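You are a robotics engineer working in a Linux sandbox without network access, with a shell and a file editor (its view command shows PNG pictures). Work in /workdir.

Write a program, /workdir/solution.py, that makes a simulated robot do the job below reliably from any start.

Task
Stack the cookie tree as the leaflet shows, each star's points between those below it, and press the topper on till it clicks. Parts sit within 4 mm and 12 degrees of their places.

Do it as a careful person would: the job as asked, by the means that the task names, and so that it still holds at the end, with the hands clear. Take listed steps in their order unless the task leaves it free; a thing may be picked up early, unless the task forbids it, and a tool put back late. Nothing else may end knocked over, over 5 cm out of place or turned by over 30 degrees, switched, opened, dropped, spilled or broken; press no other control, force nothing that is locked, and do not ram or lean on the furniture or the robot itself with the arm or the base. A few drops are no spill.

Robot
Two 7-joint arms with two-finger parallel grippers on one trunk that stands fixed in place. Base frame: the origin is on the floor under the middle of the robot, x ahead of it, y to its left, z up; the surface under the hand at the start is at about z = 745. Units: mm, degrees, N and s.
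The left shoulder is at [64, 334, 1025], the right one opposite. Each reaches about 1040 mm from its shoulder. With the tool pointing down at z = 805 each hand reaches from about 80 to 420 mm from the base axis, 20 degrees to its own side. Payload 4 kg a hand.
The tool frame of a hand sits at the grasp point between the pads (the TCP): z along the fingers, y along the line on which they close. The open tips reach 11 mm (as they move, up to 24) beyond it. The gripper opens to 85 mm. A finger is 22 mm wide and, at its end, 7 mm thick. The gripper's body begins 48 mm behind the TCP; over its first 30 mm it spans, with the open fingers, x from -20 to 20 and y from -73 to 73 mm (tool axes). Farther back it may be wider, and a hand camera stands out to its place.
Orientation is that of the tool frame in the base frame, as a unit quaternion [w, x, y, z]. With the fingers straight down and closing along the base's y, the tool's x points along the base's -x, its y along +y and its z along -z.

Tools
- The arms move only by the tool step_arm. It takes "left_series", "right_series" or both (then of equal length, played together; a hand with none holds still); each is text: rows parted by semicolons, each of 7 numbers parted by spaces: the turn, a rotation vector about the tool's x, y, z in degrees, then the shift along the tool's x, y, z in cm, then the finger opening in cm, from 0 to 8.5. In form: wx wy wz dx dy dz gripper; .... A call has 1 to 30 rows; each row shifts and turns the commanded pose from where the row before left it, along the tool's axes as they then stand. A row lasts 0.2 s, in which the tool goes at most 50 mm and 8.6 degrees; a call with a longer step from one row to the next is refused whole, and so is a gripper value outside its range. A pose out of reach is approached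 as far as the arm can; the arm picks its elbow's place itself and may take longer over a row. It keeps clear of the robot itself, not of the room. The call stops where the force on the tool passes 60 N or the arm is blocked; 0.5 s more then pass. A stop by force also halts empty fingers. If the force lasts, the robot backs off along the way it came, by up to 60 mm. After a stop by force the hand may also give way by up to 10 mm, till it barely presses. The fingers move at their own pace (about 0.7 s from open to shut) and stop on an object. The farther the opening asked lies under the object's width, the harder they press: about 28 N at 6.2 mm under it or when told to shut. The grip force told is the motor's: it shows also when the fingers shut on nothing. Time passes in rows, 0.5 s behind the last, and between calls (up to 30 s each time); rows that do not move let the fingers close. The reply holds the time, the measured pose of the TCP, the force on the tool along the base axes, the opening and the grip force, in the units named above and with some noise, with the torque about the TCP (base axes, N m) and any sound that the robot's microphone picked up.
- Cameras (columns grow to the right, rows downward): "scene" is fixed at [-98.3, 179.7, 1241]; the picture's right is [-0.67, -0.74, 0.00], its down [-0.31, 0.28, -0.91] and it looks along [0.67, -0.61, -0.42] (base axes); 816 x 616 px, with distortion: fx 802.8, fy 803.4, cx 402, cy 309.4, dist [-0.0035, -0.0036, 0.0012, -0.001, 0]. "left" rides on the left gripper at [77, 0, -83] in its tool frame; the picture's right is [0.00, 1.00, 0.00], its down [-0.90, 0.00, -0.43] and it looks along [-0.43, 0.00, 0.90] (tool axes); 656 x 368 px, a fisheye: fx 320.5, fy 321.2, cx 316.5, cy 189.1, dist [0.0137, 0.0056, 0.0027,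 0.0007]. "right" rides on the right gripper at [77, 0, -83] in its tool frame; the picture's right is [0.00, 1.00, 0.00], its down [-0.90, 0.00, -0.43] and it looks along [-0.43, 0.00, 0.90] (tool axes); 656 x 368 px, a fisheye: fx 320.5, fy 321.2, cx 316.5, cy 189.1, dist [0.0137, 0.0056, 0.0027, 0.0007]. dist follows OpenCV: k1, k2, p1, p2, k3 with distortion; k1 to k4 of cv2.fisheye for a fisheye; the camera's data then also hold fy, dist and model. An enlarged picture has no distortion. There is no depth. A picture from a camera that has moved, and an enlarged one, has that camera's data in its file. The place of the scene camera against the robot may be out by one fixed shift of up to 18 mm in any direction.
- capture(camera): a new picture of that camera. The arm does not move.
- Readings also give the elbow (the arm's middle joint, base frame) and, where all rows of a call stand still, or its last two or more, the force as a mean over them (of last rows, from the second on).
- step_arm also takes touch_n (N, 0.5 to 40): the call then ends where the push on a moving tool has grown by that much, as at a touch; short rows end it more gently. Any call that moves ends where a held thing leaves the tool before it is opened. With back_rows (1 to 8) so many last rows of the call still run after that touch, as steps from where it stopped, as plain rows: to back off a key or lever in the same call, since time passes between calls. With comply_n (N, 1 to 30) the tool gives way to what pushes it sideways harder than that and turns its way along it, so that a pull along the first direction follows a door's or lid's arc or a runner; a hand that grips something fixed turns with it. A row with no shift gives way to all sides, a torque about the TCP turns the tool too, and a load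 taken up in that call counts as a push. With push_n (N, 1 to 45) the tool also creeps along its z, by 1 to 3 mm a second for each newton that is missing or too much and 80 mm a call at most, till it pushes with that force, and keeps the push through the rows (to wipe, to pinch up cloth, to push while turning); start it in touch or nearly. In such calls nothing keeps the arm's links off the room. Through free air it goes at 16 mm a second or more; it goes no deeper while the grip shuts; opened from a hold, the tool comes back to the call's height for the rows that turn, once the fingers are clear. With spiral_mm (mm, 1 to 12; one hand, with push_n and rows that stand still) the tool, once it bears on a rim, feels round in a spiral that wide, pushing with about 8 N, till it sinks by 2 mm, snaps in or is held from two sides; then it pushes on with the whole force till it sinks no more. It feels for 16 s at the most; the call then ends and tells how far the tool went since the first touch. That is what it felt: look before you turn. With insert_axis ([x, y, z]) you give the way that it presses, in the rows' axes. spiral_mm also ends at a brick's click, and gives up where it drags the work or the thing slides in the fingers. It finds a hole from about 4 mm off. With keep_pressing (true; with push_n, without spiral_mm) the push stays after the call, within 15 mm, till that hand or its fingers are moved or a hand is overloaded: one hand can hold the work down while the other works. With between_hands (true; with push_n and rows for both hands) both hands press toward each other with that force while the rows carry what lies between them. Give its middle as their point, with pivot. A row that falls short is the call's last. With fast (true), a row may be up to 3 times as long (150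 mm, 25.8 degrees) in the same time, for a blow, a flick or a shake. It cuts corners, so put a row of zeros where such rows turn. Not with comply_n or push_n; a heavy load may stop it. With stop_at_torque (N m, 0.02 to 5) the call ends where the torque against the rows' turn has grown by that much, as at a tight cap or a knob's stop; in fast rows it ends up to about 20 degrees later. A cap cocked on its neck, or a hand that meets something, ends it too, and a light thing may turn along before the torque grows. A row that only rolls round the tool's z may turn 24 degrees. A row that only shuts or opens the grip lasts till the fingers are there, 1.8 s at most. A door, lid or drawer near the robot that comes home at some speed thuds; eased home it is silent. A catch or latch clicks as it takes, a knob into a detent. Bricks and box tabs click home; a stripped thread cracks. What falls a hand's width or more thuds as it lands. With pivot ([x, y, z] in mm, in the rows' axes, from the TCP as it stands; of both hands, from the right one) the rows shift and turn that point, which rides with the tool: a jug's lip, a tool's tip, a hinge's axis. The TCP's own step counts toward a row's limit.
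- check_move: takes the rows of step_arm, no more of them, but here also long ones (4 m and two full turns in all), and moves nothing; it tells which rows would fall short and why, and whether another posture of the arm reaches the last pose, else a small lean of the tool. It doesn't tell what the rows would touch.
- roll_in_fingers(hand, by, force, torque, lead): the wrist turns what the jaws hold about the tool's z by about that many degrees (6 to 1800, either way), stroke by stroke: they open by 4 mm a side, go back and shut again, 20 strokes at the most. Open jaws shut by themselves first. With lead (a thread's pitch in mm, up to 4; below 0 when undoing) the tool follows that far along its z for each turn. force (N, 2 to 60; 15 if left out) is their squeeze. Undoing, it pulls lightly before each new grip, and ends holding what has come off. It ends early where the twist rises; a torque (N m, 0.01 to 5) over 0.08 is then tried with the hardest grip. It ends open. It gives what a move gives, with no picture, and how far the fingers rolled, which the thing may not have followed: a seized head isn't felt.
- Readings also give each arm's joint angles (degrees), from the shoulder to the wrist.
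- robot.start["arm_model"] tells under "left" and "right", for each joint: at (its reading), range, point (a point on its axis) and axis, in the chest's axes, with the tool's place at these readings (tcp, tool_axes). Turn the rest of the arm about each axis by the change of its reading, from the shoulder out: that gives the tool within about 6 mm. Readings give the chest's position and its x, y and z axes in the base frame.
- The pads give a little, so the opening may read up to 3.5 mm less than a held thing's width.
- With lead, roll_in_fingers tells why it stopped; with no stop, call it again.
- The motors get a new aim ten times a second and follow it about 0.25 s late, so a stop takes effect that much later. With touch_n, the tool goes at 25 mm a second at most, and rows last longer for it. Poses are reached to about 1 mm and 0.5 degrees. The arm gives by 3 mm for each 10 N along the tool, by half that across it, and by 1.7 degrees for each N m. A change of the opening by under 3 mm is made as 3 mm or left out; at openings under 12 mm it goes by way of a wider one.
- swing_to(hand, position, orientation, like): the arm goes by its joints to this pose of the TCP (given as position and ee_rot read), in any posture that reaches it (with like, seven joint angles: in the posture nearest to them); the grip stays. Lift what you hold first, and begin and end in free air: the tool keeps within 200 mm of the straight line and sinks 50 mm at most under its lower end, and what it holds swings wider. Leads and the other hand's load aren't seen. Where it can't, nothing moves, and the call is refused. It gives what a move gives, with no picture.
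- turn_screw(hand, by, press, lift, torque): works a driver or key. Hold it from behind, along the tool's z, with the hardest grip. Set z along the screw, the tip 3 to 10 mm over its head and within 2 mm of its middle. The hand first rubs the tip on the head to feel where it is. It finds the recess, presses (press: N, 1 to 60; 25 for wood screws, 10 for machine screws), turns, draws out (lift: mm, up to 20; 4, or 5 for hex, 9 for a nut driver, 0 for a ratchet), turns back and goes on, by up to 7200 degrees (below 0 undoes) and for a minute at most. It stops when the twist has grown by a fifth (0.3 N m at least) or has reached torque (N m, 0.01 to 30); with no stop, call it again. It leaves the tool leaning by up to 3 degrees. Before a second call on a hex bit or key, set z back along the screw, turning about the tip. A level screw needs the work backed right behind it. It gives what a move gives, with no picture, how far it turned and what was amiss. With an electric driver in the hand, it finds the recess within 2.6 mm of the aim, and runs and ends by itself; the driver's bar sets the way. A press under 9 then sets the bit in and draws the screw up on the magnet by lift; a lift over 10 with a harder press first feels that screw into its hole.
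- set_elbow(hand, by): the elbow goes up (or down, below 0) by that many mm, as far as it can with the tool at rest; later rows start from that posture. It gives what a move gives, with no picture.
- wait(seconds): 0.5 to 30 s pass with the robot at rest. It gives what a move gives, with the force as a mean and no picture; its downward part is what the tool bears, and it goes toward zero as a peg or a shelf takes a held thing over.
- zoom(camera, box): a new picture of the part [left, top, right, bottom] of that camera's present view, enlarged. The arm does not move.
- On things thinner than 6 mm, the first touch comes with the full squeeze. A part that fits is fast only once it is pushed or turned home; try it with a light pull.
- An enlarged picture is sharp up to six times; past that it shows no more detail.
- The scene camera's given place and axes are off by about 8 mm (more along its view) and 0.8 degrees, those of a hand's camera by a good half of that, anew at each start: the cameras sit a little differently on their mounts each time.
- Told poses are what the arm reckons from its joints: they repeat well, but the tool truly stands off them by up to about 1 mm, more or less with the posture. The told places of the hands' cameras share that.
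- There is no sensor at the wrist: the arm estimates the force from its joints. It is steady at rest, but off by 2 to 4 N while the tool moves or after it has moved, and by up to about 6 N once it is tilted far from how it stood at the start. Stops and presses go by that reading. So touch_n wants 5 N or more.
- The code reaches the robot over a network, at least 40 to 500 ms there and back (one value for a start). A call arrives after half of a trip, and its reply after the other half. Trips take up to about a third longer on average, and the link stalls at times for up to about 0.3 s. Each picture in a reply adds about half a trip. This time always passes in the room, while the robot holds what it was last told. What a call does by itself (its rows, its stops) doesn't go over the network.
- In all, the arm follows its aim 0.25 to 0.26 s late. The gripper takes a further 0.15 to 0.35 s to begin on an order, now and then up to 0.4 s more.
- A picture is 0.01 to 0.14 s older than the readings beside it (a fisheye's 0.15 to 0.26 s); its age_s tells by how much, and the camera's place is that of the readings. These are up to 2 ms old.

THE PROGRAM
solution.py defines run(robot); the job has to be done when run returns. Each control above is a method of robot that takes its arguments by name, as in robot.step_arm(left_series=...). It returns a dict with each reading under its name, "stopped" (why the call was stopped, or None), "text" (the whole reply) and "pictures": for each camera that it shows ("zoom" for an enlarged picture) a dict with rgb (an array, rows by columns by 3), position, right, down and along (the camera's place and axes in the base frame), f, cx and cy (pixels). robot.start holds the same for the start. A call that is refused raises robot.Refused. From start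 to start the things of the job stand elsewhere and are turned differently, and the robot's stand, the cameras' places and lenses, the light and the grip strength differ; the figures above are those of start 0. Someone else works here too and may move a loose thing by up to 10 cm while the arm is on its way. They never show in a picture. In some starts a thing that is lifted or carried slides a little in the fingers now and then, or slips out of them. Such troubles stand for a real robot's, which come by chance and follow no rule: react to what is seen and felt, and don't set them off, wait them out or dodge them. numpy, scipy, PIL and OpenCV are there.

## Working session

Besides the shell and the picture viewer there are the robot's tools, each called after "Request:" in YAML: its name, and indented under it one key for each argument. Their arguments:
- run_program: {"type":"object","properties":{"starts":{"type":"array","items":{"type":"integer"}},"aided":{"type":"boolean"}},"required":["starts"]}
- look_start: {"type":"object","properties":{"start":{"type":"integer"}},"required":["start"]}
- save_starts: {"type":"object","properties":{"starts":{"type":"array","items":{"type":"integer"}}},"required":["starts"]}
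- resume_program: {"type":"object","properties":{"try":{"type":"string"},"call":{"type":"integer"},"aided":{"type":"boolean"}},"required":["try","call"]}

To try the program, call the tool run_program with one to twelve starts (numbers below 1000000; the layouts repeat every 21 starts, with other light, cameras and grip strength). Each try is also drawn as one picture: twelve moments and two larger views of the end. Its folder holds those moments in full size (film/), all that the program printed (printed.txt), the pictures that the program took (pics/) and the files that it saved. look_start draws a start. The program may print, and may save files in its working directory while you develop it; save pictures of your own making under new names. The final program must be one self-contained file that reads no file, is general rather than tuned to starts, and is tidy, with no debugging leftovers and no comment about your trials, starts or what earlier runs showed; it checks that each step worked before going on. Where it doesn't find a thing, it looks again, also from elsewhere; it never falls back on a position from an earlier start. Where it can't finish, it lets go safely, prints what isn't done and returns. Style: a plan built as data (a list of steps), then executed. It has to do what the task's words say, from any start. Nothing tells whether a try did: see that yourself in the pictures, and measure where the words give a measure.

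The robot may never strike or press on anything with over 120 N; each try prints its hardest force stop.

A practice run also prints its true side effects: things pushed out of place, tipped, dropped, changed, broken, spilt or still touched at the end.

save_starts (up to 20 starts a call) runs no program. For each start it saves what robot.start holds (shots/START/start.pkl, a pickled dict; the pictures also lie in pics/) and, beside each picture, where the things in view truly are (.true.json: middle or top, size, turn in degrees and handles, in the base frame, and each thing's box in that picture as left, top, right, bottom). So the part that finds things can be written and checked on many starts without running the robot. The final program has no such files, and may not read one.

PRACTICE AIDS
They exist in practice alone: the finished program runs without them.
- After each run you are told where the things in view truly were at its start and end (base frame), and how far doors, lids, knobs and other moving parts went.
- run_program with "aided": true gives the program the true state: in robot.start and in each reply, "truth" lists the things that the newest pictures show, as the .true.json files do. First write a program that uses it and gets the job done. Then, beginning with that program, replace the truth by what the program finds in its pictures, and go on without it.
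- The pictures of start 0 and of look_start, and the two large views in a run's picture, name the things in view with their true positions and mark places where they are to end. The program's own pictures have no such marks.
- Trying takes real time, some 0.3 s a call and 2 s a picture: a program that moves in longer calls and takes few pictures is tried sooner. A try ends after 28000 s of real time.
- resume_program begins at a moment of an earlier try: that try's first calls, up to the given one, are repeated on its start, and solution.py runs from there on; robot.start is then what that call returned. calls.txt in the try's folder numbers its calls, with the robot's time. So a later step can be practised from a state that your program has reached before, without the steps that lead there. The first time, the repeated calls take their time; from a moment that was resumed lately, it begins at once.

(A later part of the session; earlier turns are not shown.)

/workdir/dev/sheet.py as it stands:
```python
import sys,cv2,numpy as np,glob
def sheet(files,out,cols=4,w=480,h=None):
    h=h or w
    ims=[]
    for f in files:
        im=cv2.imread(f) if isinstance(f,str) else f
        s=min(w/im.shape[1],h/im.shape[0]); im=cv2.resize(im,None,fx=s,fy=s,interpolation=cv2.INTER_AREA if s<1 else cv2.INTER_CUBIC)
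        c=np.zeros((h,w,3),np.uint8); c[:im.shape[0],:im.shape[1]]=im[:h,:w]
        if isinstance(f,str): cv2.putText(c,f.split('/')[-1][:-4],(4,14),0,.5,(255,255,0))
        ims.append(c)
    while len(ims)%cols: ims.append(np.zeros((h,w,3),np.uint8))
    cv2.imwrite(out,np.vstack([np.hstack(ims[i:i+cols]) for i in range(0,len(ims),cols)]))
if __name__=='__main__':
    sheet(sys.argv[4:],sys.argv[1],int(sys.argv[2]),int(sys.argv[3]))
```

View /workdir/pics/b.png

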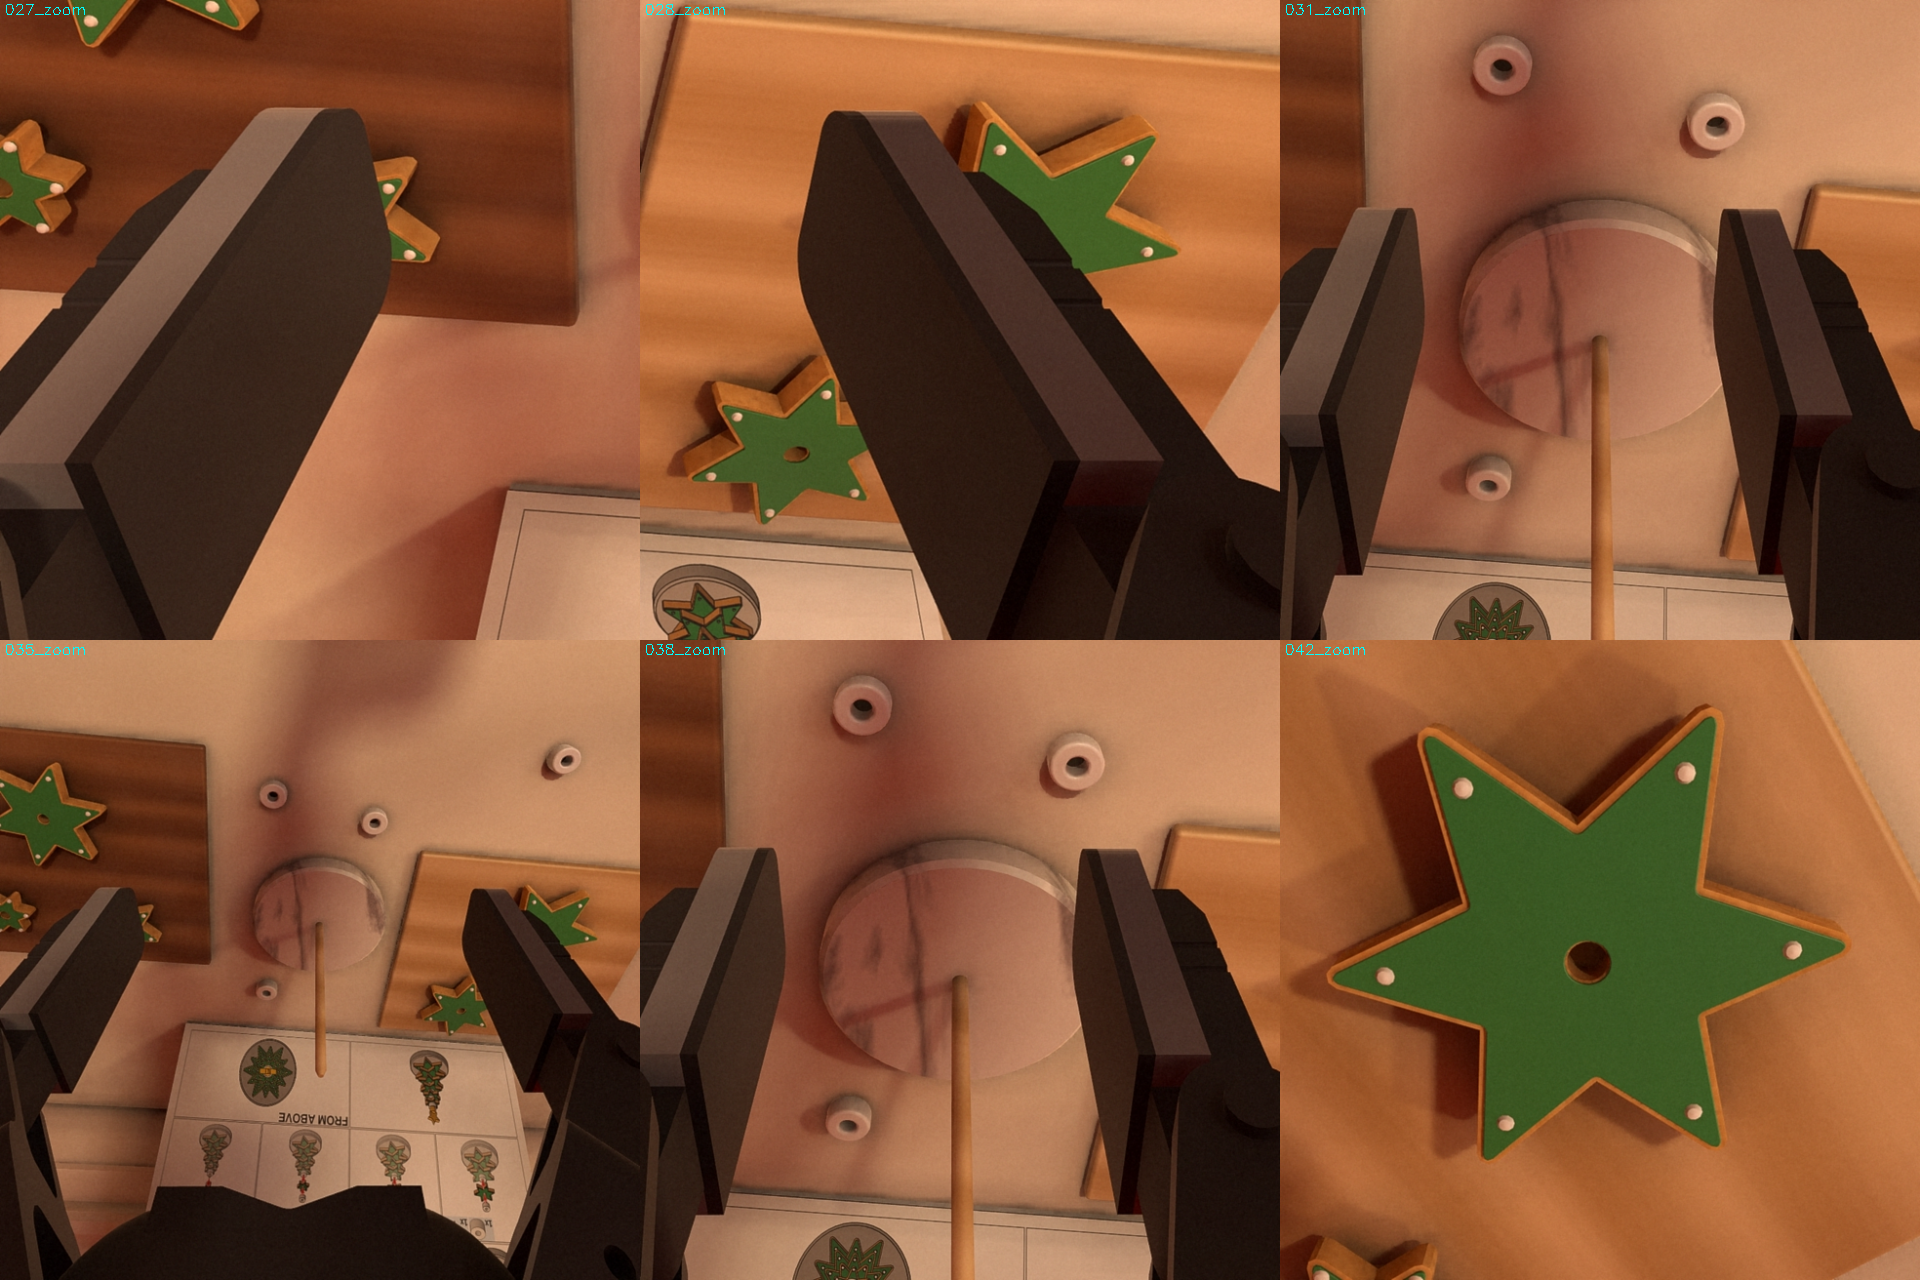

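```bash
mkdir -p /workdir/src && cd /workdir && cat > src/a_geometry.py <<'E'
"""Stacks the cookie tree with the right arm, guided by that hand's camera.

Lengths are in mm, angles in degrees, forces in N. A pose is a 4 x 4 matrix in the base frame.
"""
from collections import namedtuple
from functools import cached_property

import cv2
import numpy as np
from scipy.ndimage import gaussian_filter1d
from scipy.spatial.transform import Rotation

# ---------------------------------------------------------------- poses

X, Y, UP = np.eye(3)
inverse, length = np.linalg.inv, np.linalg.norm


def unit(vectors):
    return vectors / (length(vectors, axis=-1, keepdims=True) + 1e-12)


def wrap(angle, period=360):
    return (angle + period / 2) % period - period / 2


def turn(vector):
    return Rotation.from_rotvec(np.asarray(vector, float), degrees=True).as_matrix()


def turn_vector(axes):
    return Rotation.from_matrix(axes).as_rotvec(degrees=True)


def bearing(vector):
    return np.degrees(np.arctan2(vector[1], vector[0]))


def heading(angle):
    return turn(UP * angle)[:, 0]


def pose(position=(0, 0, 0), axes=np.eye(3)):
    frame = np.eye(4)
    frame[:3, :3], frame[:3, 3] = axes, position
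    return frame


def upright(position, yaw=0):
    return pose(position, turn(UP * yaw))


def placed(frame, points):
    return np.asarray(points, float) @ frame[:3, :3].T + frame[:3, 3]


def shifted(frame, shift):
    return pose(frame[:3, 3] + shift, frame[:3, :3])


def nudged(frame, step, axes=np.eye(3)):
    """The frame shifted by step[:3] and turned about its origin by step[3:], both along axes."""
    return pose(frame[:3, 3] + axes @ step[:3], turn(axes @ step[3:]) @ frame[:3, :3])


def apart(first, second):
    return length(first[:3, 3] - second[:3, 3])


def lean(frame):
    return np.degrees(np.arccos(np.clip(frame[2, 2], -1, 1)))


def pointing(azimuth, tilt):
    """Tool axes with the fingers tilted toward azimuth and the camera behind them."""
    return turn(UP * azimuth) @ turn(Y * (180 - tilt))


def grid(*ranges):
    return np.stack(np.meshgrid(*ranges, indexing='ij'), -1).reshape(-1, len(ranges)).astype(float)


def circle(radius, height, count=60):
    angles = np.arange(count) * 2 * np.pi / count
    return np.column_stack([radius * np.cos(angles), radius * np.sin(angles), np.full(count, height)])


def lathed(*profile):
    return np.vstack([circle(radius, height) for radius, height in profile])


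E
cat > src/c_vision.py <<'E'
# ---------------------------------------------------------------- pictures and model fitting

Edges = namedtuple('Edges', 'view points pixels normals weights scale')
Fit = namedtuple('Fit', 'frame support')


def sample(image, pixels):
    pixels = np.nan_to_num(pixels).clip(-1e4, 1e4).astype(np.float32)
    return cv2.remap(image, pixels[..., 0], pixels[..., 1], cv2.INTER_LINEAR, borderMode=cv2.BORDER_REPLICATE)


class Lens:
    """Projects points into a picture taken from the pose `camera`."""

    def __init__(self, picture, camera):
        self.camera = camera
        self.focal = np.array([picture['f'], picture.get('fy', picture['f'])])
        self.middle = np.array([picture['cx'], picture['cy']])
        self.size = np.array(picture['rgb'].shape[1::-1])
        self.bend = [*picture['dist'][::-1], 1] if picture.get('model') == 'fisheye' else None

    @property
    def eye(self):
        return self.camera[:3, 3]

    def project(self, points):
        local = (points - self.eye) @ self.camera[:3, :3]
        if self.bend is None:
            return local[..., :2] / np.maximum(local[..., 2:], 1) * self.focal + self.middle
        aside = length(local[..., :2], axis=-1, keepdims=True) + 1e-9
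        angle = np.arctan2(aside, local[..., 2:])
        return local[..., :2] / aside * angle * np.polyval(self.bend, angle ** 2) * self.focal + self.middle

    def ray(self, pixel):
        flat = (pixel - self.middle) / self.focal
        if self.bend is not None:
            angle = bent = length(flat) + 1e-9
            for _ in range(5):
                angle = bent / np.polyval(self.bend, angle ** 2)
            flat = flat / bent * np.tan(angle)
        return self.camera[:3, :3] @ np.append(flat, 1)

    def at_height(self, pixel, height):
        ray = self.ray(pixel)
        return self.eye + ray * (height - self.eye[2]) / ray[2]

    def pixels_per_mm(self, point):
        return length(np.diff(self.project(np.array([point, point + self.camera[:3, 0]])), axis=0))

    def frames(self, pixels, margin=3):
        return np.all((pixels > margin) & (pixels < self.size - 1 - margin), axis=-1)


class View(Lens):
    """A picture with the hand's pose and the boxes (frame, half size) that block the sight."""

    def __init__(self, picture, hand, mount, blinds):
        super().__init__(picture, hand @ mount)
        self.hand, self.blinds = hand, blinds
        self.colour = picture['rgb'].astype(np.float32)
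        self.fields = {}

    @cached_property
    def green(self):
        red, green, blue = cv2.split(cv2.GaussianBlur(self.colour, (0, 0), .5))
        return (300 * (green - red) / (red + green + blue + 30))[..., None]

    def shows(self, points):
        seen = self.frames(self.project(points))
        for frame, half in self.blinds:
            eye = placed(inverse(frame), self.eye)
            way = placed(inverse(frame), points) - eye + 1e-9
            low, high = (-half - eye) / way, (half - eye) / way
            enters, leaves = np.minimum(low, high).max(-1), np.maximum(low, high).min(-1)
            seen &= ~((enters < leaves) & (enters < 1) & (leaves > 0))
        return seen

    def gradient(self, channel):
        """Per pixel and colour the gradient as a complex number, and the level of its noise."""
        if channel not in self.fields:
            smooth = cv2.GaussianBlur(getattr(self, channel), (0, 0), .8)
            across, down = (np.atleast_3d(cv2.Sobel(smooth, -1, *order, scale=1 / 8)) for order in ((1, 0), (0, 1)))
            slope = across + 1j * down
            self.fields[channel] = slope, max(.6, float(np.percentile(length(slope, axis=2), 35)))
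        return self.fields[channel]

    def directions(self, channel, blur):
        """Edge directions (as doubled angles), near 1 in size on an edge whatever its contrast."""
        key = channel, round(blur, 1)
        if key not in self.fields:
            slope, noise = self.gradient(channel)
            field = (slope ** 2).sum(2) / ((abs(slope) ** 2).sum(2) + (3 * noise) ** 2)
            self.fields[key] = cv2.GaussianBlur(np.dstack([field.real, field.imag]), (0, 0), blur)
        return self.fields[key]

    def outline(self, points, tangents):
        """Pixels and unit normals of an outline, as complex numbers for the normals."""
        pixels = self.project(points)
        along = unit(self.project(points + .2 * tangents) - pixels)
        return pixels, along[..., 0] * 1j - along[..., 1]


def visible_outline(shape, frame, view):
    own, tangents = shape.outline(placed(inverse(frame), view.eye))
    points = placed(frame, own)
    seen = view.shows(points)
    return own[seen], *view.outline(points[seen], tangents[seen] @ frame[:3, :3].T), seen.mean()


def find_edges(shape, frame, view, reach):
    """For each point of the shape's outline the best edge within `reach` across it."""
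    own, pixels, normals, _ = visible_outline(shape, frame, view)
    scale = view.pixels_per_mm(frame[:3, 3])
    normals = np.column_stack([normals.real, normals.imag])
    if not len(own):
        return Edges(view, own, pixels, normals, np.zeros(0), scale)
    reach = max(reach * scale, 2)
    across = np.arange(-np.ceil(reach) - 3, np.ceil(reach) + 3.1, .5)
    line = pixels[:, None] + across[:, None] * normals[:, None]
    along = normals[:, None, ::-1] * [1, -1] * np.clip(.25 * scale, .4, 2)
    image = getattr(view, shape.channel)
    profile = np.mean([np.atleast_3d(sample(image, line + k * along)) for k in range(-2, 3)], 0)
    slope = 2 * gaussian_filter1d(profile, 1.8, axis=1, order=1, mode='nearest')
    slope = length(slope, axis=2) if shape.channel == 'colour' else np.maximum(slope[..., 0], 0)
    before, here, after = slope[:, :-2], slope[:, 1:-1], slope[:, 2:]
    noise = view.gradient(shape.channel)[1]
    strength = here ** 2 / (here ** 2 + (3 * noise) ** 2)
    across = across[1:-1]
    merit = strength * here ** .5 * np.exp(-(across / reach) ** 2) * (here >= before) * (here > after) * (abs(across) <= reach)
    best = np.arange(len(own)), merit.argmax(1)
    bend = np.minimum(before + after - 2 * here, -1e-6)[best]
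    offset = across[best[1]] + np.clip(.25 * (before - after)[best] / bend, -.5, .5)
    return Edges(view, own, pixels + offset[:, None] * normals, normals, strength[best] * (merit[best] > 0), scale)


def misses(edges, frame):
    """How far, in mm, the outline's points lie off the edges found for them."""
    return ((edges.view.project(placed(frame, edges.points)) - edges.pixels) * edges.normals).sum(1) / edges.scale


def solve(errors, found, step, spread, reach):
    """Robust least squares: the step, expected within `spread` of zero, that makes the errors least."""
    weights = np.concatenate([e.weights / (.4 ** 2 + (2 / e.scale) ** 2) for e in found])
    slack = np.concatenate([np.full(len(e.weights), max(reach / 2, 1 / e.scale)) for e in found])
    error = errors(step)
    slopes = np.column_stack([(errors(step + .01 * unit_step) - error) * 100 for unit_step in np.eye(len(step))])
    prior, change = np.diag(1 / np.square(spread)), np.zeros(len(step))
    for _ in range(6):
        weighted = slopes.T * weights / (1 + ((error + slopes @ change) / slack) ** 2) ** 2
        change = -np.linalg.solve(weighted @ slopes + prior, weighted @ error + prior @ step)
    return step + change


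def support(edges, frame):
    """The share of the visible outline that lies on an edge."""
    hits = edges.weights * np.exp(-(misses(edges, frame) / max(.35, 1 / edges.scale)) ** 2)
    return hits.sum() / max(len(hits), 30)


def refine(shape, guess, views, spread, axes=np.eye(3), reaches=(2, 1.2, .7, .5)):
    """Fits the shape to the edges of the views; `spread` says how far it may go in each of six ways."""
    step = np.zeros(6)
    for reach in reaches:
        found = [find_edges(shape, nudged(guess, step, axes), view, reach) for view in views]
        step = solve(lambda s: np.concatenate([misses(e, nudged(guess, s, axes)) for e in found]),
                     found, step, spread, reach)
    frame = nudged(guess, step, axes)
    return Fit(frame, np.mean([support(e, frame) for e in found]))


def slide(shape, guesses, view, reach, level=True):
    """Slides each guess over the picture, at its height or its distance, to where its outline fits best."""
    scale = view.pixels_per_mm(guesses[0][:3, 3])
    blur = max(.7, round(.5 * scale, 0))
    field = view.directions(shape.channel, blur)
    steps = np.arange(0, reach * scale + blur, 1.4 * blur)
    shifts = grid(*[np.concatenate([-steps[:0:-1], steps])] * 2)
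    fits = []
    for guess in guesses:
        _, pixels, normals, _ = visible_outline(shape, guess, view)
        if len(pixels) < 20:
            continue
        pixels, normals = pixels[::2], normals[::2] ** 2
        spots = pixels + shifts[:, None]
        seen = sample(field, spots) * view.frames(spots)[..., None]
        scores = (seen[..., 0] @ normals.real + seen[..., 1] @ normals.imag) / len(pixels)
        pixel = view.project(guess[:3, 3]) + shifts[scores.argmax()]
        position = (view.at_height(pixel, guess[2, 3]) if level else
                    view.eye + unit(view.ray(pixel)) * length(guess[:3, 3] - view.eye))
        fits.append(Fit(pose(position, guess[:3, :3]), scores.max()))
    return sorted(fits, key=lambda fit: -fit.support)


def best(fits):
    return max(fits, key=lambda fit: fit.support, default=Fit(None, 0))


E
cat > src/b_shapes.py <<'E'
# ---------------------------------------------------------------- shapes of the things


def silhouette(solids, eye, count):
    """Points and tangents of the outer contour of a union of convex solids, seen from `eye`."""
    along = unit(np.vstack(solids).mean(0) - eye)
    aside = unit(np.cross(along, np.eye(3)[abs(along).argmin()]))
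    basis = np.array([aside, np.cross(along, aside)]).T

    def flat(points):
        return (points - eye) @ basis / ((points - eye) @ along)[:, None] * length(eye)

    hulls = [solid[cv2.convexHull(flat(solid).astype(np.float32), returnPoints=False)[:, 0]] for solid in solids]
    sides = [np.roll(flat(hull), -1, 0) - flat(hull) for hull in hulls]
    gap = sum(length(side, axis=1).sum() for side in sides) / count
    contours = []
    for index, (hull, side) in enumerate(zip(hulls, sides)):
        ends = np.append(0, np.cumsum(length(side, axis=1)))
        marks = np.interp(np.arange(gap / 2, ends[-1], gap), ends, np.arange(len(ends)))
        corner = marks.astype(int)
        edges = (np.roll(hull, -1, 0) - hull)[corner]
        points = hull[corner] + edges * (marks - corner)[:, None]
        outside = flat(points) + .4 * unit(side[corner])[:, ::-1] * [1, -1]
        free = np.ones(len(points), bool)
        for other in set(range(len(hulls))) - {index}:
            offsets = outside[:, None] - flat(hulls[other])
            free &= (sides[other][:, 0] * offsets[..., 1] < sides[other][:, 1] * offsets[..., 0]).any(1)
        contours.append(np.hstack([points, unit(edges)])[free])
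    return np.hsplit(np.vstack(contours), 2)


def rim(radius, height, count):
    points = circle(radius, height, count)
    return points, unit(np.cross(UP, points))


def joined(*outlines):
    return [np.vstack(part) for part in zip(*outlines)]


class Shape:
    """A thing made of convex solids, known by its silhouette."""
    channel = 'colour'
    detail = 140

    def __init__(self, *solids):
        self.solids = solids

    def outline(self, eye):
        return silhouette(self.solids, eye, self.detail)


class Icing:
    """The green top of a star cookie; the origin is the middle of the cookie's underside."""
    channel = 'green'
    TOP, FOOT, HOLE = 10.8, 10.0, 5.6

    def __init__(self, apex, notch):
        corners = circle(1, 0, 12) * np.tile([apex, notch], 6)[:, None]
        sides = np.roll(corners, -1, 0) - corners
        shares = np.linspace(.14, .86, 10)
        self.points = (corners[:, None] + sides[:, None] * shares[:, None]).reshape(-1, 3)
        self.tangents = np.repeat(unit(sides), len(shares), 0)

    def outline(self, eye):
        hole, around = rim(self.HOLE, 0, 12)
        points, tangents = joined((self.points, self.tangents), (hole, -around))
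        facing = (np.cross(tangents, UP) * (eye - points)).sum(1) > 0
        return points + np.where(facing, self.FOOT, self.TOP)[:, None] * UP, -tangents


E
cat > dev/lib.py <<'E'
import sys,json,pickle,glob,os,time
sys.path.insert(0,'/workdir/dev')
for _f in sorted(glob.glob('/workdir/src/*.py')): exec(compile(open(_f).read(),_f,'exec'))
from sheet import sheet
np.set_printoptions(precision=2,suppress=True,linewidth=200)
_a=np.arcsin(.43)
MOUNT0=pose([77,0,-84.1],np.array([[0,1,0],[-np.cos(_a),0,-np.sin(_a)],[-np.sin(_a),0,np.cos(_a)]]).T)
def loadpic(f):
    c=json.load(open(f[:-4]+'.json')); c['rgb']=cv2.imread(f)[...,::-1].copy(); return c
def told(c):
    u,_,v=np.linalg.svd(np.column_stack([c['right'],c['down'],c['along']])); return pose(c['position'],u@v)
def load(f,mount=MOUNT0,opening=None):
    c=loadpic(f); hand=told(c)@inverse(MOUNT0)
    v=View(c,hand,mount,finger_boxes(hand,opening) if opening is not None else []); v.file=f; return v
def records(run):
    rec=pickle.load(open(run+'/rec.pkl','rb')); fs=[f for f in sorted(glob.glob(run+'/pics/*.png')) if '/000_' not in f]
    return [(t,r,f) for (t,r),f in zip(rec,fs)]
def draw(view,items,k=1):
    im=cv2.resize(view.colour[...,::-1].astype(np.uint8),None,fx=k,fy=k,interpolation=cv2.INTER_CUBIC)
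    for it in items:
        shape,frame=it[:2]; col=it[2] if len(it)>2 else (255,255,0)
        if frame is None: continue
        _,px,n,_=visible_outline(shape,frame,view)
        for p in px: cv2.circle(im,tuple(np.round(((p+.5)*k-.5)*16).astype(int)),14,col,-1,cv2.LINE_AA,4)
    return im
E
cat > dev/t1.py <<'E'
exec(open('/workdir/dev/lib.py').read())
from scipy.optimize import least_squares
# calibrate on the giant star with free shape
out={}
for run in sorted(glob.glob('runs/011_*')):
    rec=records(run); views=[load(f) for t,r,f in rec if t=='calib']
    t=[t for t in rec[[x[0] for x in rec].index('calib')][1]['truth'] if 'giant' in t['name']][0]
    T0=upright([*t['centre'][:2],761],t['yaw']); ic=Icing(62.4,29.4)
    fr=[refine(ic,slide(ic,[T0],v,15)[0].frame,[v],[5,5,8,3,3,3],reaches=(3,2,1,.5)) for v in views]
    found=[find_edges(ic,f.frame,v,.5) for f,v in zip(fr,views)]
    def res(x,use):
        T=nudged(T0,np.array([*x[6:9],0,0,x[9]])); M=nudged(MOUNT0,x[:6]); r=[]
        sh=Icing(62.4+x[10],29.4+x[11]); sh.FOOT=10+x[12]; sh.HOLE=5.6+x[13]
        for i in use:
            e=found[i]; v=e.view; v.camera=v.hand@M
            own=sh.outline(placed(inverse(fr[i].frame),(v.hand@MOUNT0)[:3,3]))[0]
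            if i not in idx: 
                base=ic.outline(placed(inverse(fr[i].frame),(v.hand@MOUNT0)[:3,3]))[0]; idx[i]=[length(base[:,:2]-p[:2],axis=1).argmin() for p in e.points]
            r.append(misses(e._replace(points=own[idx[i]]),T)*e.weights)
        return np.concatenate(r+[x[:3]/5*.3,x[3:6]/.5*.3])
    idx={}
    s=least_squares(res,np.zeros(14),args=(range(7),),loss='soft_l1',f_scale=.2); x=s.x
    print(run[9:],np.array([f.support for f in fr]).min().round(2),'mount',x[:6],'star',x[6:10],'shape',x[10:],'rms',np.median(abs(s.fun)).round(3))
    out[run]=x
pickle.dump(out,open('dev/cal.pkl','wb'))
print(np.mean(list(out.values()),0),np.std(list(out.values()),0))
E
time python3 dev/t1.py
```

```text
start12 0.86 mount [-4.86 -1.07 12.23 -0.61  1.05  0.41] star [-0.44  0.44 -2.01 -0.15] shape [-0.76 -0.42  0.87 -0.37] rms 0.171
start15 0.85 mount [ 1.19 -1.58  3.69 -0.78 -0.41  0.2 ] star [ 0.65 -0.15 -1.09 -0.58] shape [-0.86 -0.5   0.45 -0.33] rms 0.144
start18 0.9 mount [0.83 1.11 1.6  0.35 0.38 0.04] star [ 0.01  0.38  2.65 -0.28] shape [-0.43 -0.29  0.55 -0.35] rms 0.146
start19 0.86 mount [ 0.74 -0.08  6.22  0.04 -0.21  0.02] star [-0.58  0.46 -0.37 -0.15] shape [-1.11 -0.65  0.57 -0.41] rms 0.156
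start2 0.87 mount [-4.38  1.44  8.26 -0.71 -0.69 -0.71] star [-0.74  1.14  3.25  0.01] shape [-0.53 -0.34 -0.44 -0.14] rms 0.171
start26 0.85 mount [-9.68  4.2   6.08 -0.08 -0.46 -0.19] star [0.34 0.61 1.53 0.11] shape [-0.55 -0.37  0.51 -0.29] rms 0.081
start3 0.86 mount [-0.36 -1.16  2.94 -0.59  0.17 -0.29] star [ 0.47  0.01 -0.35 -0.12] shape [-0.37 -0.26  0.58 -0.29] rms 0.128
start35 0.86 mount [-3.34 -1.9   9.84  0.44  0.18  0.1 ] star [ 0.15 -0.23  0.67  0.22] shape [-1.05 -0.59  0.56 -0.34] rms 0.087
start38 0.88 mount [-2.32 -1.05  7.35  0.33  0.02  1.33] star [ 0.38  0.39  0.49 -0.08] shape [-0.75 -0.45  0.54 -0.36] rms 0.082
start7 0.9 mount [ 3.88  1.46 -0.5   0.2  -0.05  0.32] star [-0.63  0.6   1.43  0.1 ] shape [-0.6  -0.38  0.46 -0.32] rms 0.121
[-1.83  0.14  5.77 -0.14 -0.    0.12 -0.04  0.36  0.62 -0.09 -0.7  -0.42  0.47 -0.32] [3.71 1.81 3.69 0.46 0.47 0.51 0.49 0.38 1.56 0.22 0.24 0.12 0.32 0.07]
real	0m4.270s
user	0m6.197s
sys	0m0.300s
```

```bash
cd /workdir && cat > dev/t2.py <<'E'
exec(open('/workdir/dev/lib.py').read())
cal=pickle.load(open('dev/cal.pkl','rb')); ims=[]
for run in ('runs/011_start26','runs/011_start35','runs/011_start38'):
    x=cal[run]; M=nudged(MOUNT0,x[:6]-np.array([0,0,x[8],0,0,0])); fs=[f for t,r,f in records(run) if t=='fingers']
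    for f,sg in zip(fs[:2],(-1,1)):
        v=load(f,M); g=grid(np.arange(20,-35,-.125),np.arange(-20,20,.125)); P=np.column_stack([g[:,1],np.full(len(g),42.6*sg),g[:,0]]).reshape(440,320,3)
        im=(sample(v.colour,v.project(placed(v.hand,P)))[...,::-1]/255)**.6*255; im=im.astype(np.uint8).copy()
        for a in (-11,11): cv2.line(im,(int((a+20)*8),0),(int((a+20)*8),440),(255,255,0))
        cv2.line(im,(0,72),(320,72),(255,255,0)); ims.append(im)
cv2.imwrite('pics/a.png',np.hstack(ims))
E
python3 dev/t2.py; grep -h "^fingers" runs/011_start{26,35,38}/log.txt
```

```text
fingers 40 40.2 0.0 None 32.8
fingers 85 85.0 0.1 None 36.1
fingers 40 40.2 0.1 None 39.7
fingers 40 39.4 0.1 None 33.0
fingers 85 85.3 0.1 None 36.9
fingers 40 40.5 0.1 None 40.8
fingers 40 40.3 0.0 None 35.1
fingers 85 84.8 0.0 None 39.0
fingers 40 39.6 0.0 None 43.0
```

View /workdir/pics/a.png

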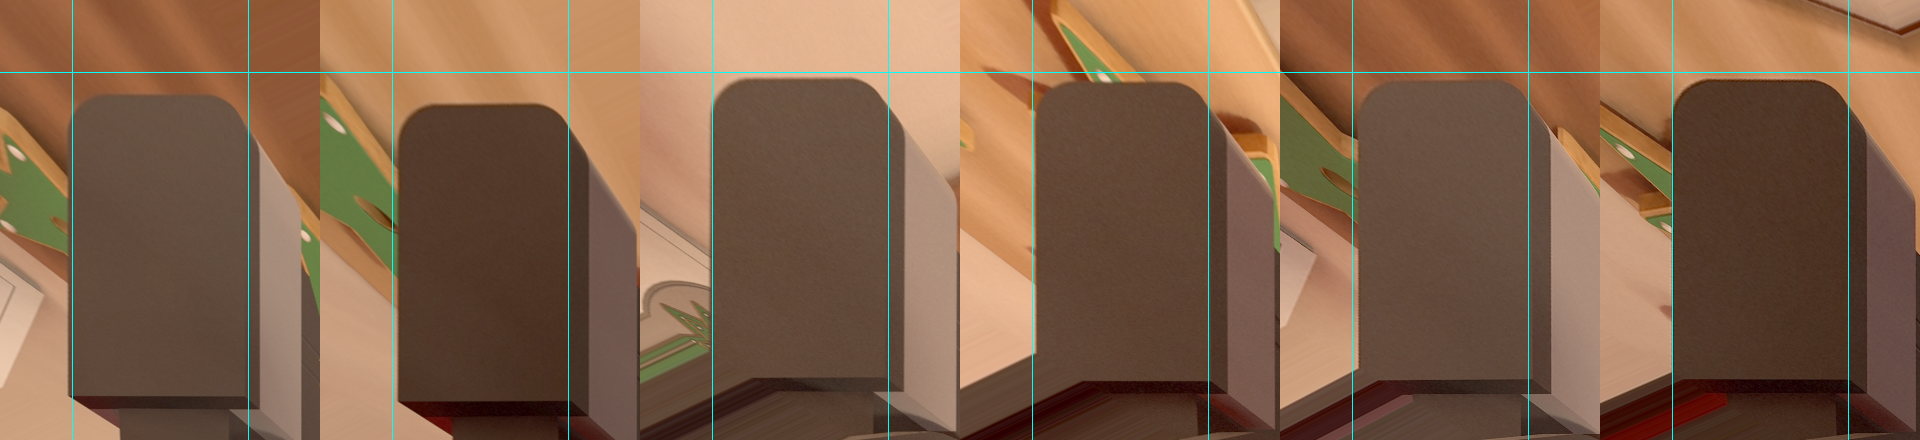

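```bash
cd /workdir && cat > dev/t3.py <<'E'
exec(open('/workdir/dev/lib.py').read())
from scipy.optimize import least_squares
def ext(w): return 24-(57.15-np.sqrt(57.15**2-(w/2-5.1)**2))*13/13.9
class Pads:
    channel='colour'
    def __init__(s,w,r=5,t=7,a=11,dz=0):
        s.tip=ext(w)+dz; s.w=w; an=np.radians(np.arange(0,91,15))
        q=np.vstack([np.column_stack([a-r+r*np.cos(an),s.tip-r+r*np.sin(an)]),[[a,s.tip-37.5]]]); q=np.vstack([q,q*[-1,1]])
        s.solids=[np.vstack([np.insert(q,1,sg*y,1) for y in (w/2,w/2+t)]) for sg in (-1,1)]
    def outline(s,eye):
        p,t=joined(*[silhouette([x],eye,120) for x in s.solids]); k=p[:,2]>s.tip-np.where(p[:,0]<0,26,12)
        return p[k],t[k]
cal=pickle.load(open('dev/cal.pkl','rb')); data={}
for run in sorted(glob.glob('runs/011_*')):
    rec=records(run); fs=[f for t,r,f in rec if t=='fingers']
    x=cal[run]; M=nudged(MOUNT0,x[:6]-np.array([0,0,x[8],0,0,0])); E=[]
    for f,w in zip(fs,(85.2,85.2,40,85.2,40)):
        v=load(f,M); sh=Pads(w); g=slide(sh,[v.hand],v,5,level=False)[0].frame
        ft=refine(sh,g,[v],[3,3,3,.5,.5,.5],v.hand[:3,:3],reaches=(3,2,1.2,.8,.5,.4)); e=find_edges(sh,ft.frame,v,.4); E.append((e,w,ft.support))
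        if run.endswith('26'): cv2.imwrite(f'pics/f{len(E)}.png',draw(v,[(sh,ft.frame)]))
    views=[load(f,M) for t,r,f in rec if t=='calib']
    t=[t for t in rec[[x[0] for x in rec].index('calib')][1]['truth'] if 'giant' in t['name']][0]
    T0=upright([*t['centre'][:2],761],t['yaw']); ic=Icing(61.7,29.0); ic.FOOT=10.5; ic.HOLE=5.27
    fr=[refine(ic,slide(ic,[T0],v,15)[0].frame,[v],[5,5,8,3,3,3],reaches=(3,2,1,.5)) for v in views]
    S=[find_edges(ic,f.frame,v,.5) for f,v in zip(fr,views)]
    for e in S+[a[0] for a in E]: e.view.f0=e.view.focal.copy()
    def res(x,fu,su,free):
        M=nudged(MOUNT0,x[:6]); T=nudged(T0,x[6:12]); r=[]
        for i in fu:
            e,w,_=E[i]; e.view.camera=e.view.hand@M; e.view.focal=e.view.f0*(1+x[18]/100); p=e.points.copy(); p[:,1]+=np.sign(p[:,1])*(x[12+i]/2+x[17]*(p[:,2]-ext(w))*np.pi/180)
            r.append(misses(e._replace(points=p),e.view.hand)*e.weights)
        for i in su:
            e=S[i]; e.view.camera=e.view.hand@M; e.view.focal=e.view.f0*(1+x[18]/100); r.append(misses(e._replace(points=e.points*[1+x[19]/100,1+x[19]/100,1]),T)*e.weights)
        return np.concatenate(r+[x/np.array([8,8,8,1,1,1,9,9,9,.5,.5,5,.3,.3,.5,.3,.5,*free])*.1])
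    print(run[9:],[round(a[2],2) for a in E])
    for name,fu,su,free in (('fing',range(5),[],(1e-3,1e-3,1e-3)),('f+4 ',range(5),range(4),(1,1e-3,2)),('f+7 ',range(5),range(7),(1,1e-3,2)),('f+7f',range(5),range(7),(1,3,2))):
        s=least_squares(res,np.zeros(20),args=(fu,su,free),loss='soft_l1',f_scale=.1); x=s.x
        print('  ',name,x[:6],'star',x[6:12],'op',x[12:17],'toe,f,size',x[17:],np.median(abs(s.fun)).round(3))
sheet([f'pics/f{i}.png' for i in (1,2,3)],'pics/a.png',3,600)
E
time python3 dev/t3.py
```

```text
start12 [np.float64(0.85), np.float64(0.89), np.float64(0.84), np.float64(0.83), np.float64(0.85)]
   fing [-3.73  0.13 10.24 -0.14  0.47  0.2 ] star [-0.  0.  0.  0.  0.  0.] op [0.28 0.48 0.34 0.3  0.33] toe,f,size [-0. -0.  0.] 0.023
   f+4  [-4.67 -0.39  9.55 -0.63  1.08  0.36] star [-1.4   0.58  0.99  0.01  0.88  0.09] op [0.32 0.18 0.35 0.09 0.36] toe,f,size [ 0.09  0.   -0.09] 0.1
   f+7  [-5.21  0.03 10.14 -0.16  1.2   0.2 ] star [-0.58  0.31 -0.31 -0.34  0.28  0.15] op [-0.36 -0.41 -0.01 -0.49 -0.01] toe,f,size [-0.23 -0.    0.03] 0.117
   f+7f [-5.33  0.05 10.43 -0.15  1.19  0.2 ] star [-0.58  0.31 -0.26 -0.31  0.27  0.14] op [-0.39 -0.44 -0.02 -0.52 -0.01] toe,f,size [-0.22 -0.26  0.03] 0.114
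start15 [np.float64(0.85), np.float64(0.89), np.float64(0.85), np.float64(0.82), np.float64(0.86)]
   fing [ 1.17 -0.64  2.9  -0.44 -0.58  0.02] star [-0. -0. -0.  0.  0. -0.] op [ 0.39  0.49  0.37  0.7  -0.03] toe,f,size [-0. -0.  0.] 0.023
   f+4  [ 0.77 -0.81  3.   -0.6  -0.44  0.09] star [ 0.71  0.38 -0.28  0.07  0.11 -0.35] op [ 0.15  0.18  0.24  0.42 -0.16] toe,f,size [-0.14  0.   -0.3 ] 0.075
   f+7  [ 1.05 -0.58  2.32 -0.42 -0.34  0.09] star [ 0.64 -0.23 -0.13 -0.26 -0.08 -0.43] op [0.71 0.55 0.45 0.87 0.04] toe,f,size [-0.07  0.   -0.08] 0.104
   f+7f [ 1.31 -0.6   1.71 -0.43 -0.31  0.09] star [ 0.64 -0.24 -0.22 -0.31 -0.05 -0.43] op [0.75 0.58 0.46 0.91 0.05] toe,f,size [-0.1   0.5  -0.11] 0.106
start18 [np.float64(0.5), np.float64(0.97), np.float64(0.92), np.float64(0.63), np.float64(0.87)]
   fing [ 2.44  1.73  1.82  0.92  0.54 -0.13] star [-0. -0.  0.  0. -0. -0.] op [-4.79  2.04  0.61  1.87  1.51] toe,f,size [-0. -0.  0.] 0.086
   f+4  [ 2.43  1.12  2.62  0.46  0.34 -0.03] star [-0.58 -0.95  1.62 -0.2   0.01 -0.23] op [-5.71  1.51  0.49  1.32  1.4 ] toe,f,size [ 0.11 -0.    0.34] 0.081
   f+7  [1.15 1.04 4.3  0.38 0.28 0.  ] star [ 0.08  0.26  0.34 -0.12  0.14 -0.22] op [-7.2   0.12 -0.13 -0.11  0.77] toe,f,size [ 0.1  -0.    0.19] 0.161
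   f+7f [0.4  1.03 6.09 0.38 0.22 0.  ] star [ 0.09  0.29  0.59  0.02  0.03 -0.23] op [-7.39 -0.03 -0.17 -0.26  0.73] toe,f,size [ 0.16 -1.4   0.33] 0.15
start19 [np.float64(0.85), np.float64(0.92), np.float64(0.89), np.float64(0.89), np.float64(0.91)]
   fing [ 3.05 -1.79  4.45 -0.63 -0.93  0.01] star [ 0. -0.  0.  0. -0.  0.] op [1.13 1.2  0.98 0.68 0.1 ] toe,f,size [-0.  0.  0.] 0.036
   f+4  [ 2.03 -0.42  3.4   0.   -0.24  0.21] star [-0.83 -0.77  2.52 -0.56 -0.37 -0.39] op [1.03 1.21 1.03 0.62 0.12] toe,f,size [ 0.1   0.   -0.94] 0.093
   f+7  [ 0.75 -1.06  5.09 -0.32 -0.2   0.09] star [-0.54  0.47  0.48 -0.04 -0.15 -0.26] op [-0.46 -0.09  0.33 -0.8  -0.56] toe,f,size [-0.18  0.   -0.6 ] 0.139
   f+7f [ 1.46 -1.05  3.56 -0.32 -0.16  0.11] star [-0.54  0.45  0.26 -0.16 -0.07 -0.27] op [-0.28  0.07  0.38 -0.62 -0.51] toe,f,size [-0.23  1.22 -0.6 ] 0.131
start2 [np.float64(0.91), np.float64(0.94), np.float64(0.87), np.float64(0.51), np.float64(0.9)]
   fing [-3.7   3.02 11.33 -0.24 -1.11 -0.35] star [ 0.  0.  0. -0. -0.  0.] op [1.98 1.78 0.93 1.67 0.66] toe,f,size [-0.  0.  0.] 0.06
   f+4  [-4.26  1.51 11.13 -0.86 -0.81 -0.71] star [-1.25  1.72  0.33  0.99  0.21  0.14] op [1.73 1.51 0.85 1.41 0.58] toe,f,size [0.08 0.   0.39] 0.081
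   f+7  [-3.79  1.8  10.64 -0.54 -0.92 -0.85] star [-0.67  1.29  1.11  0.59 -0.35  0.16] op [2.14 2.1  1.11 2.01 0.84] toe,f,size [0.17 0.   0.47] 0.132
   f+7f [-2.83  1.85  8.05 -0.48 -0.74 -0.86] star [-0.69  1.25  0.68  0.35 -0.14  0.21] op [2.33 2.35 1.15 2.24 0.87] toe,f,size [0.08 2.2  0.39] 0.135
start26 [np.float64(0.94), np.float64(0.97), np.float64(0.87), np.float64(0.87), np.float64(0.89)]
   fing [-7.98  4.02  7.28 -0.1  -1.07 -0.14] star [-0.  0.  0.  0. -0. -0.] op [0.95 1.04 0.93 1.23 0.69] toe,f,size [-0.  0.  0.] 0.028
   f+4  [-9.06  3.98  6.88 -0.05 -0.46 -0.2 ] star [ 0.32 -0.1   0.72 -0.03 -0.02  0.14] op [0.57 0.75 0.82 0.9  0.58] toe,f,size [ 0.02 -0.    0.12] 0.044
   f+7  [-9.52  3.81  7.64 -0.21 -0.54 -0.16] star [ 0.36  0.61  0.35 -0.02  0.    0.06] op [-0.1   0.18  0.53  0.26  0.3 ] toe,f,size [ 0.01 -0.   -0.  ] 0.067
   f+7f [-9.55  3.81  7.7  -0.21 -0.54 -0.16] star [ 0.37  0.61  0.36 -0.02 -0.    0.06] op [-0.11  0.17  0.53  0.26  0.3 ] toe,f,size [ 0.02 -0.06  0.  ] 0.068
start3 [np.float64(0.94), np.float64(0.95), np.float64(0.88), np.float64(0.87), np.float64(0.89)]
   fing [ 1.06 -0.22  3.29 -0.27 -0.51 -0.36] star [ 0. -0. -0.  0. -0. -0.] op [1.03 1.1  0.96 1.1  0.59] toe,f,size [-0.  0.  0.] 0.029
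   f+4  [-0.35 -0.56  2.8  -0.49  0.19 -0.35] star [ 0.12  0.11 -0.27 -0.03  0.32  0.03] op [0.62 0.59 0.8  0.65 0.43] toe,f,size [ 0.02 -0.    0.52] 0.081
   f+7  [-0.33 -0.34  2.85 -0.33  0.18 -0.34] star [ 0.38 -0.02 -0.22 -0.13  0.07 -0.04] op [0.71 0.52 0.78 0.62 0.41] toe,f,size [ 0.   -0.    0.42] 0.106
   f+7f [-0.64 -0.34  3.61 -0.33  0.14 -0.34] star [ 0.38 -0.01 -0.1  -0.05  0.03 -0.04] op [0.66 0.47 0.77 0.56 0.41] toe,f,size [ 0.04 -0.62  0.47] 0.108
start35 [np.float64(0.95), np.float64(0.92), np.float64(0.91), np.float64(0.86), np.float64(0.83)]
   fing [-2.1  -2.58  9.86  0.23 -0.32 -0.04] star [-0. -0.  0. -0.  0.  0.] op [ 0.61  0.79 -0.09  0.93  0.88] toe,f,size [-0.  0.  0.] 0.032
   f+4  [-3.03 -1.94  9.5   0.48  0.18  0.12] star [ 0.09 -0.62  1.02 -0.16 -0.18  0.18] op [ 0.3   0.45 -0.21  0.6   0.76] toe,f,size [-0.   -0.   -0.66] 0.059
   f+7  [-3.23 -2.12  9.88  0.38  0.14  0.09] star [ 0.16 -0.21  0.66  0.03 -0.03  0.22] op [-0.02  0.18 -0.35  0.31  0.62] toe,f,size [-0.05 -0.   -0.62] 0.064
   f+7f [-3.41 -2.11 10.28  0.38  0.14  0.09] star [ 0.16 -0.21  0.72  0.07 -0.06  0.22] op [-0.06  0.14 -0.36  0.26  0.61] toe,f,size [-0.04 -0.34 -0.59] 0.065
start38 [np.float64(0.92), np.float64(0.96), np.float64(0.88), np.float64(0.89), np.float64(0.93)]
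   fing [-0.12 -1.5   6.99  0.29 -0.83  1.01] star [-0.  0.  0.  0.  0.  0.] op [1.41 1.58 1.1  0.98 0.21] toe,f,size [-0.  0.  0.] 0.04
   f+4  [-1.63 -0.91  6.39  0.38 -0.01  1.29] star [ 0.06 -0.17  1.57  0.04  0.01  0.  ] op [1.03 0.99 0.95 0.5  0.06] toe,f,size [ 0.05 -0.   -0.31] 0.074
   f+7  [-2.34 -0.85  7.21  0.41  0.03  1.31] star [ 0.37  0.38  0.61 -0.03 -0.   -0.04] op [ 0.27  0.23  0.58 -0.3  -0.3 ] toe,f,size [-0.07  0.   -0.13] 0.061
   f+7f [-2.29 -0.86  7.1   0.41  0.03  1.3 ] star [ 0.37  0.38  0.6  -0.04  0.   -0.04] op [ 0.27  0.24  0.58 -0.29 -0.3 ] toe,f,size [-0.08  0.09 -0.14] 0.061
start7 [np.float64(0.95), np.float64(0.93), np.float64(0.83), np.float64(0.84), np.float64(0.84)]
   fing [ 5.58  0.92  2.01 -0.03 -0.88  0.1 ] star [-0. -0.  0.  0. -0.  0.] op [0.83 1.02 0.84 1.14 0.61] toe,f,size [-0. -0.  0.] 0.031
   f+4  [ 3.64  1.73  1.66  0.24 -0.04  0.32] star [-0.6   0.81 -0.81 -0.17 -0.07  0.07] op [0.07 0.23 0.52 0.36 0.29] toe,f,size [-0.11 -0.    0.06] 0.064
   f+7  [ 3.99  1.77  1.31  0.32 -0.12  0.28] star [-0.63  0.62  0.17 -0.08 -0.14  0.12] op [0.41 0.54 0.7  0.68 0.47] toe,f,size [ 0.05 -0.   -0.13] 0.097
   f+7f [ 3.85  1.78  1.65  0.32 -0.14  0.29] star [-0.63  0.62  0.21 -0.06 -0.17  0.12] op [0.39 0.52 0.7  0.66 0.47] toe,f,size [ 0.07 -0.27 -0.11] 0.096
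real	0m11.492s
user	0m16.717s
sys	0m0.353s
```

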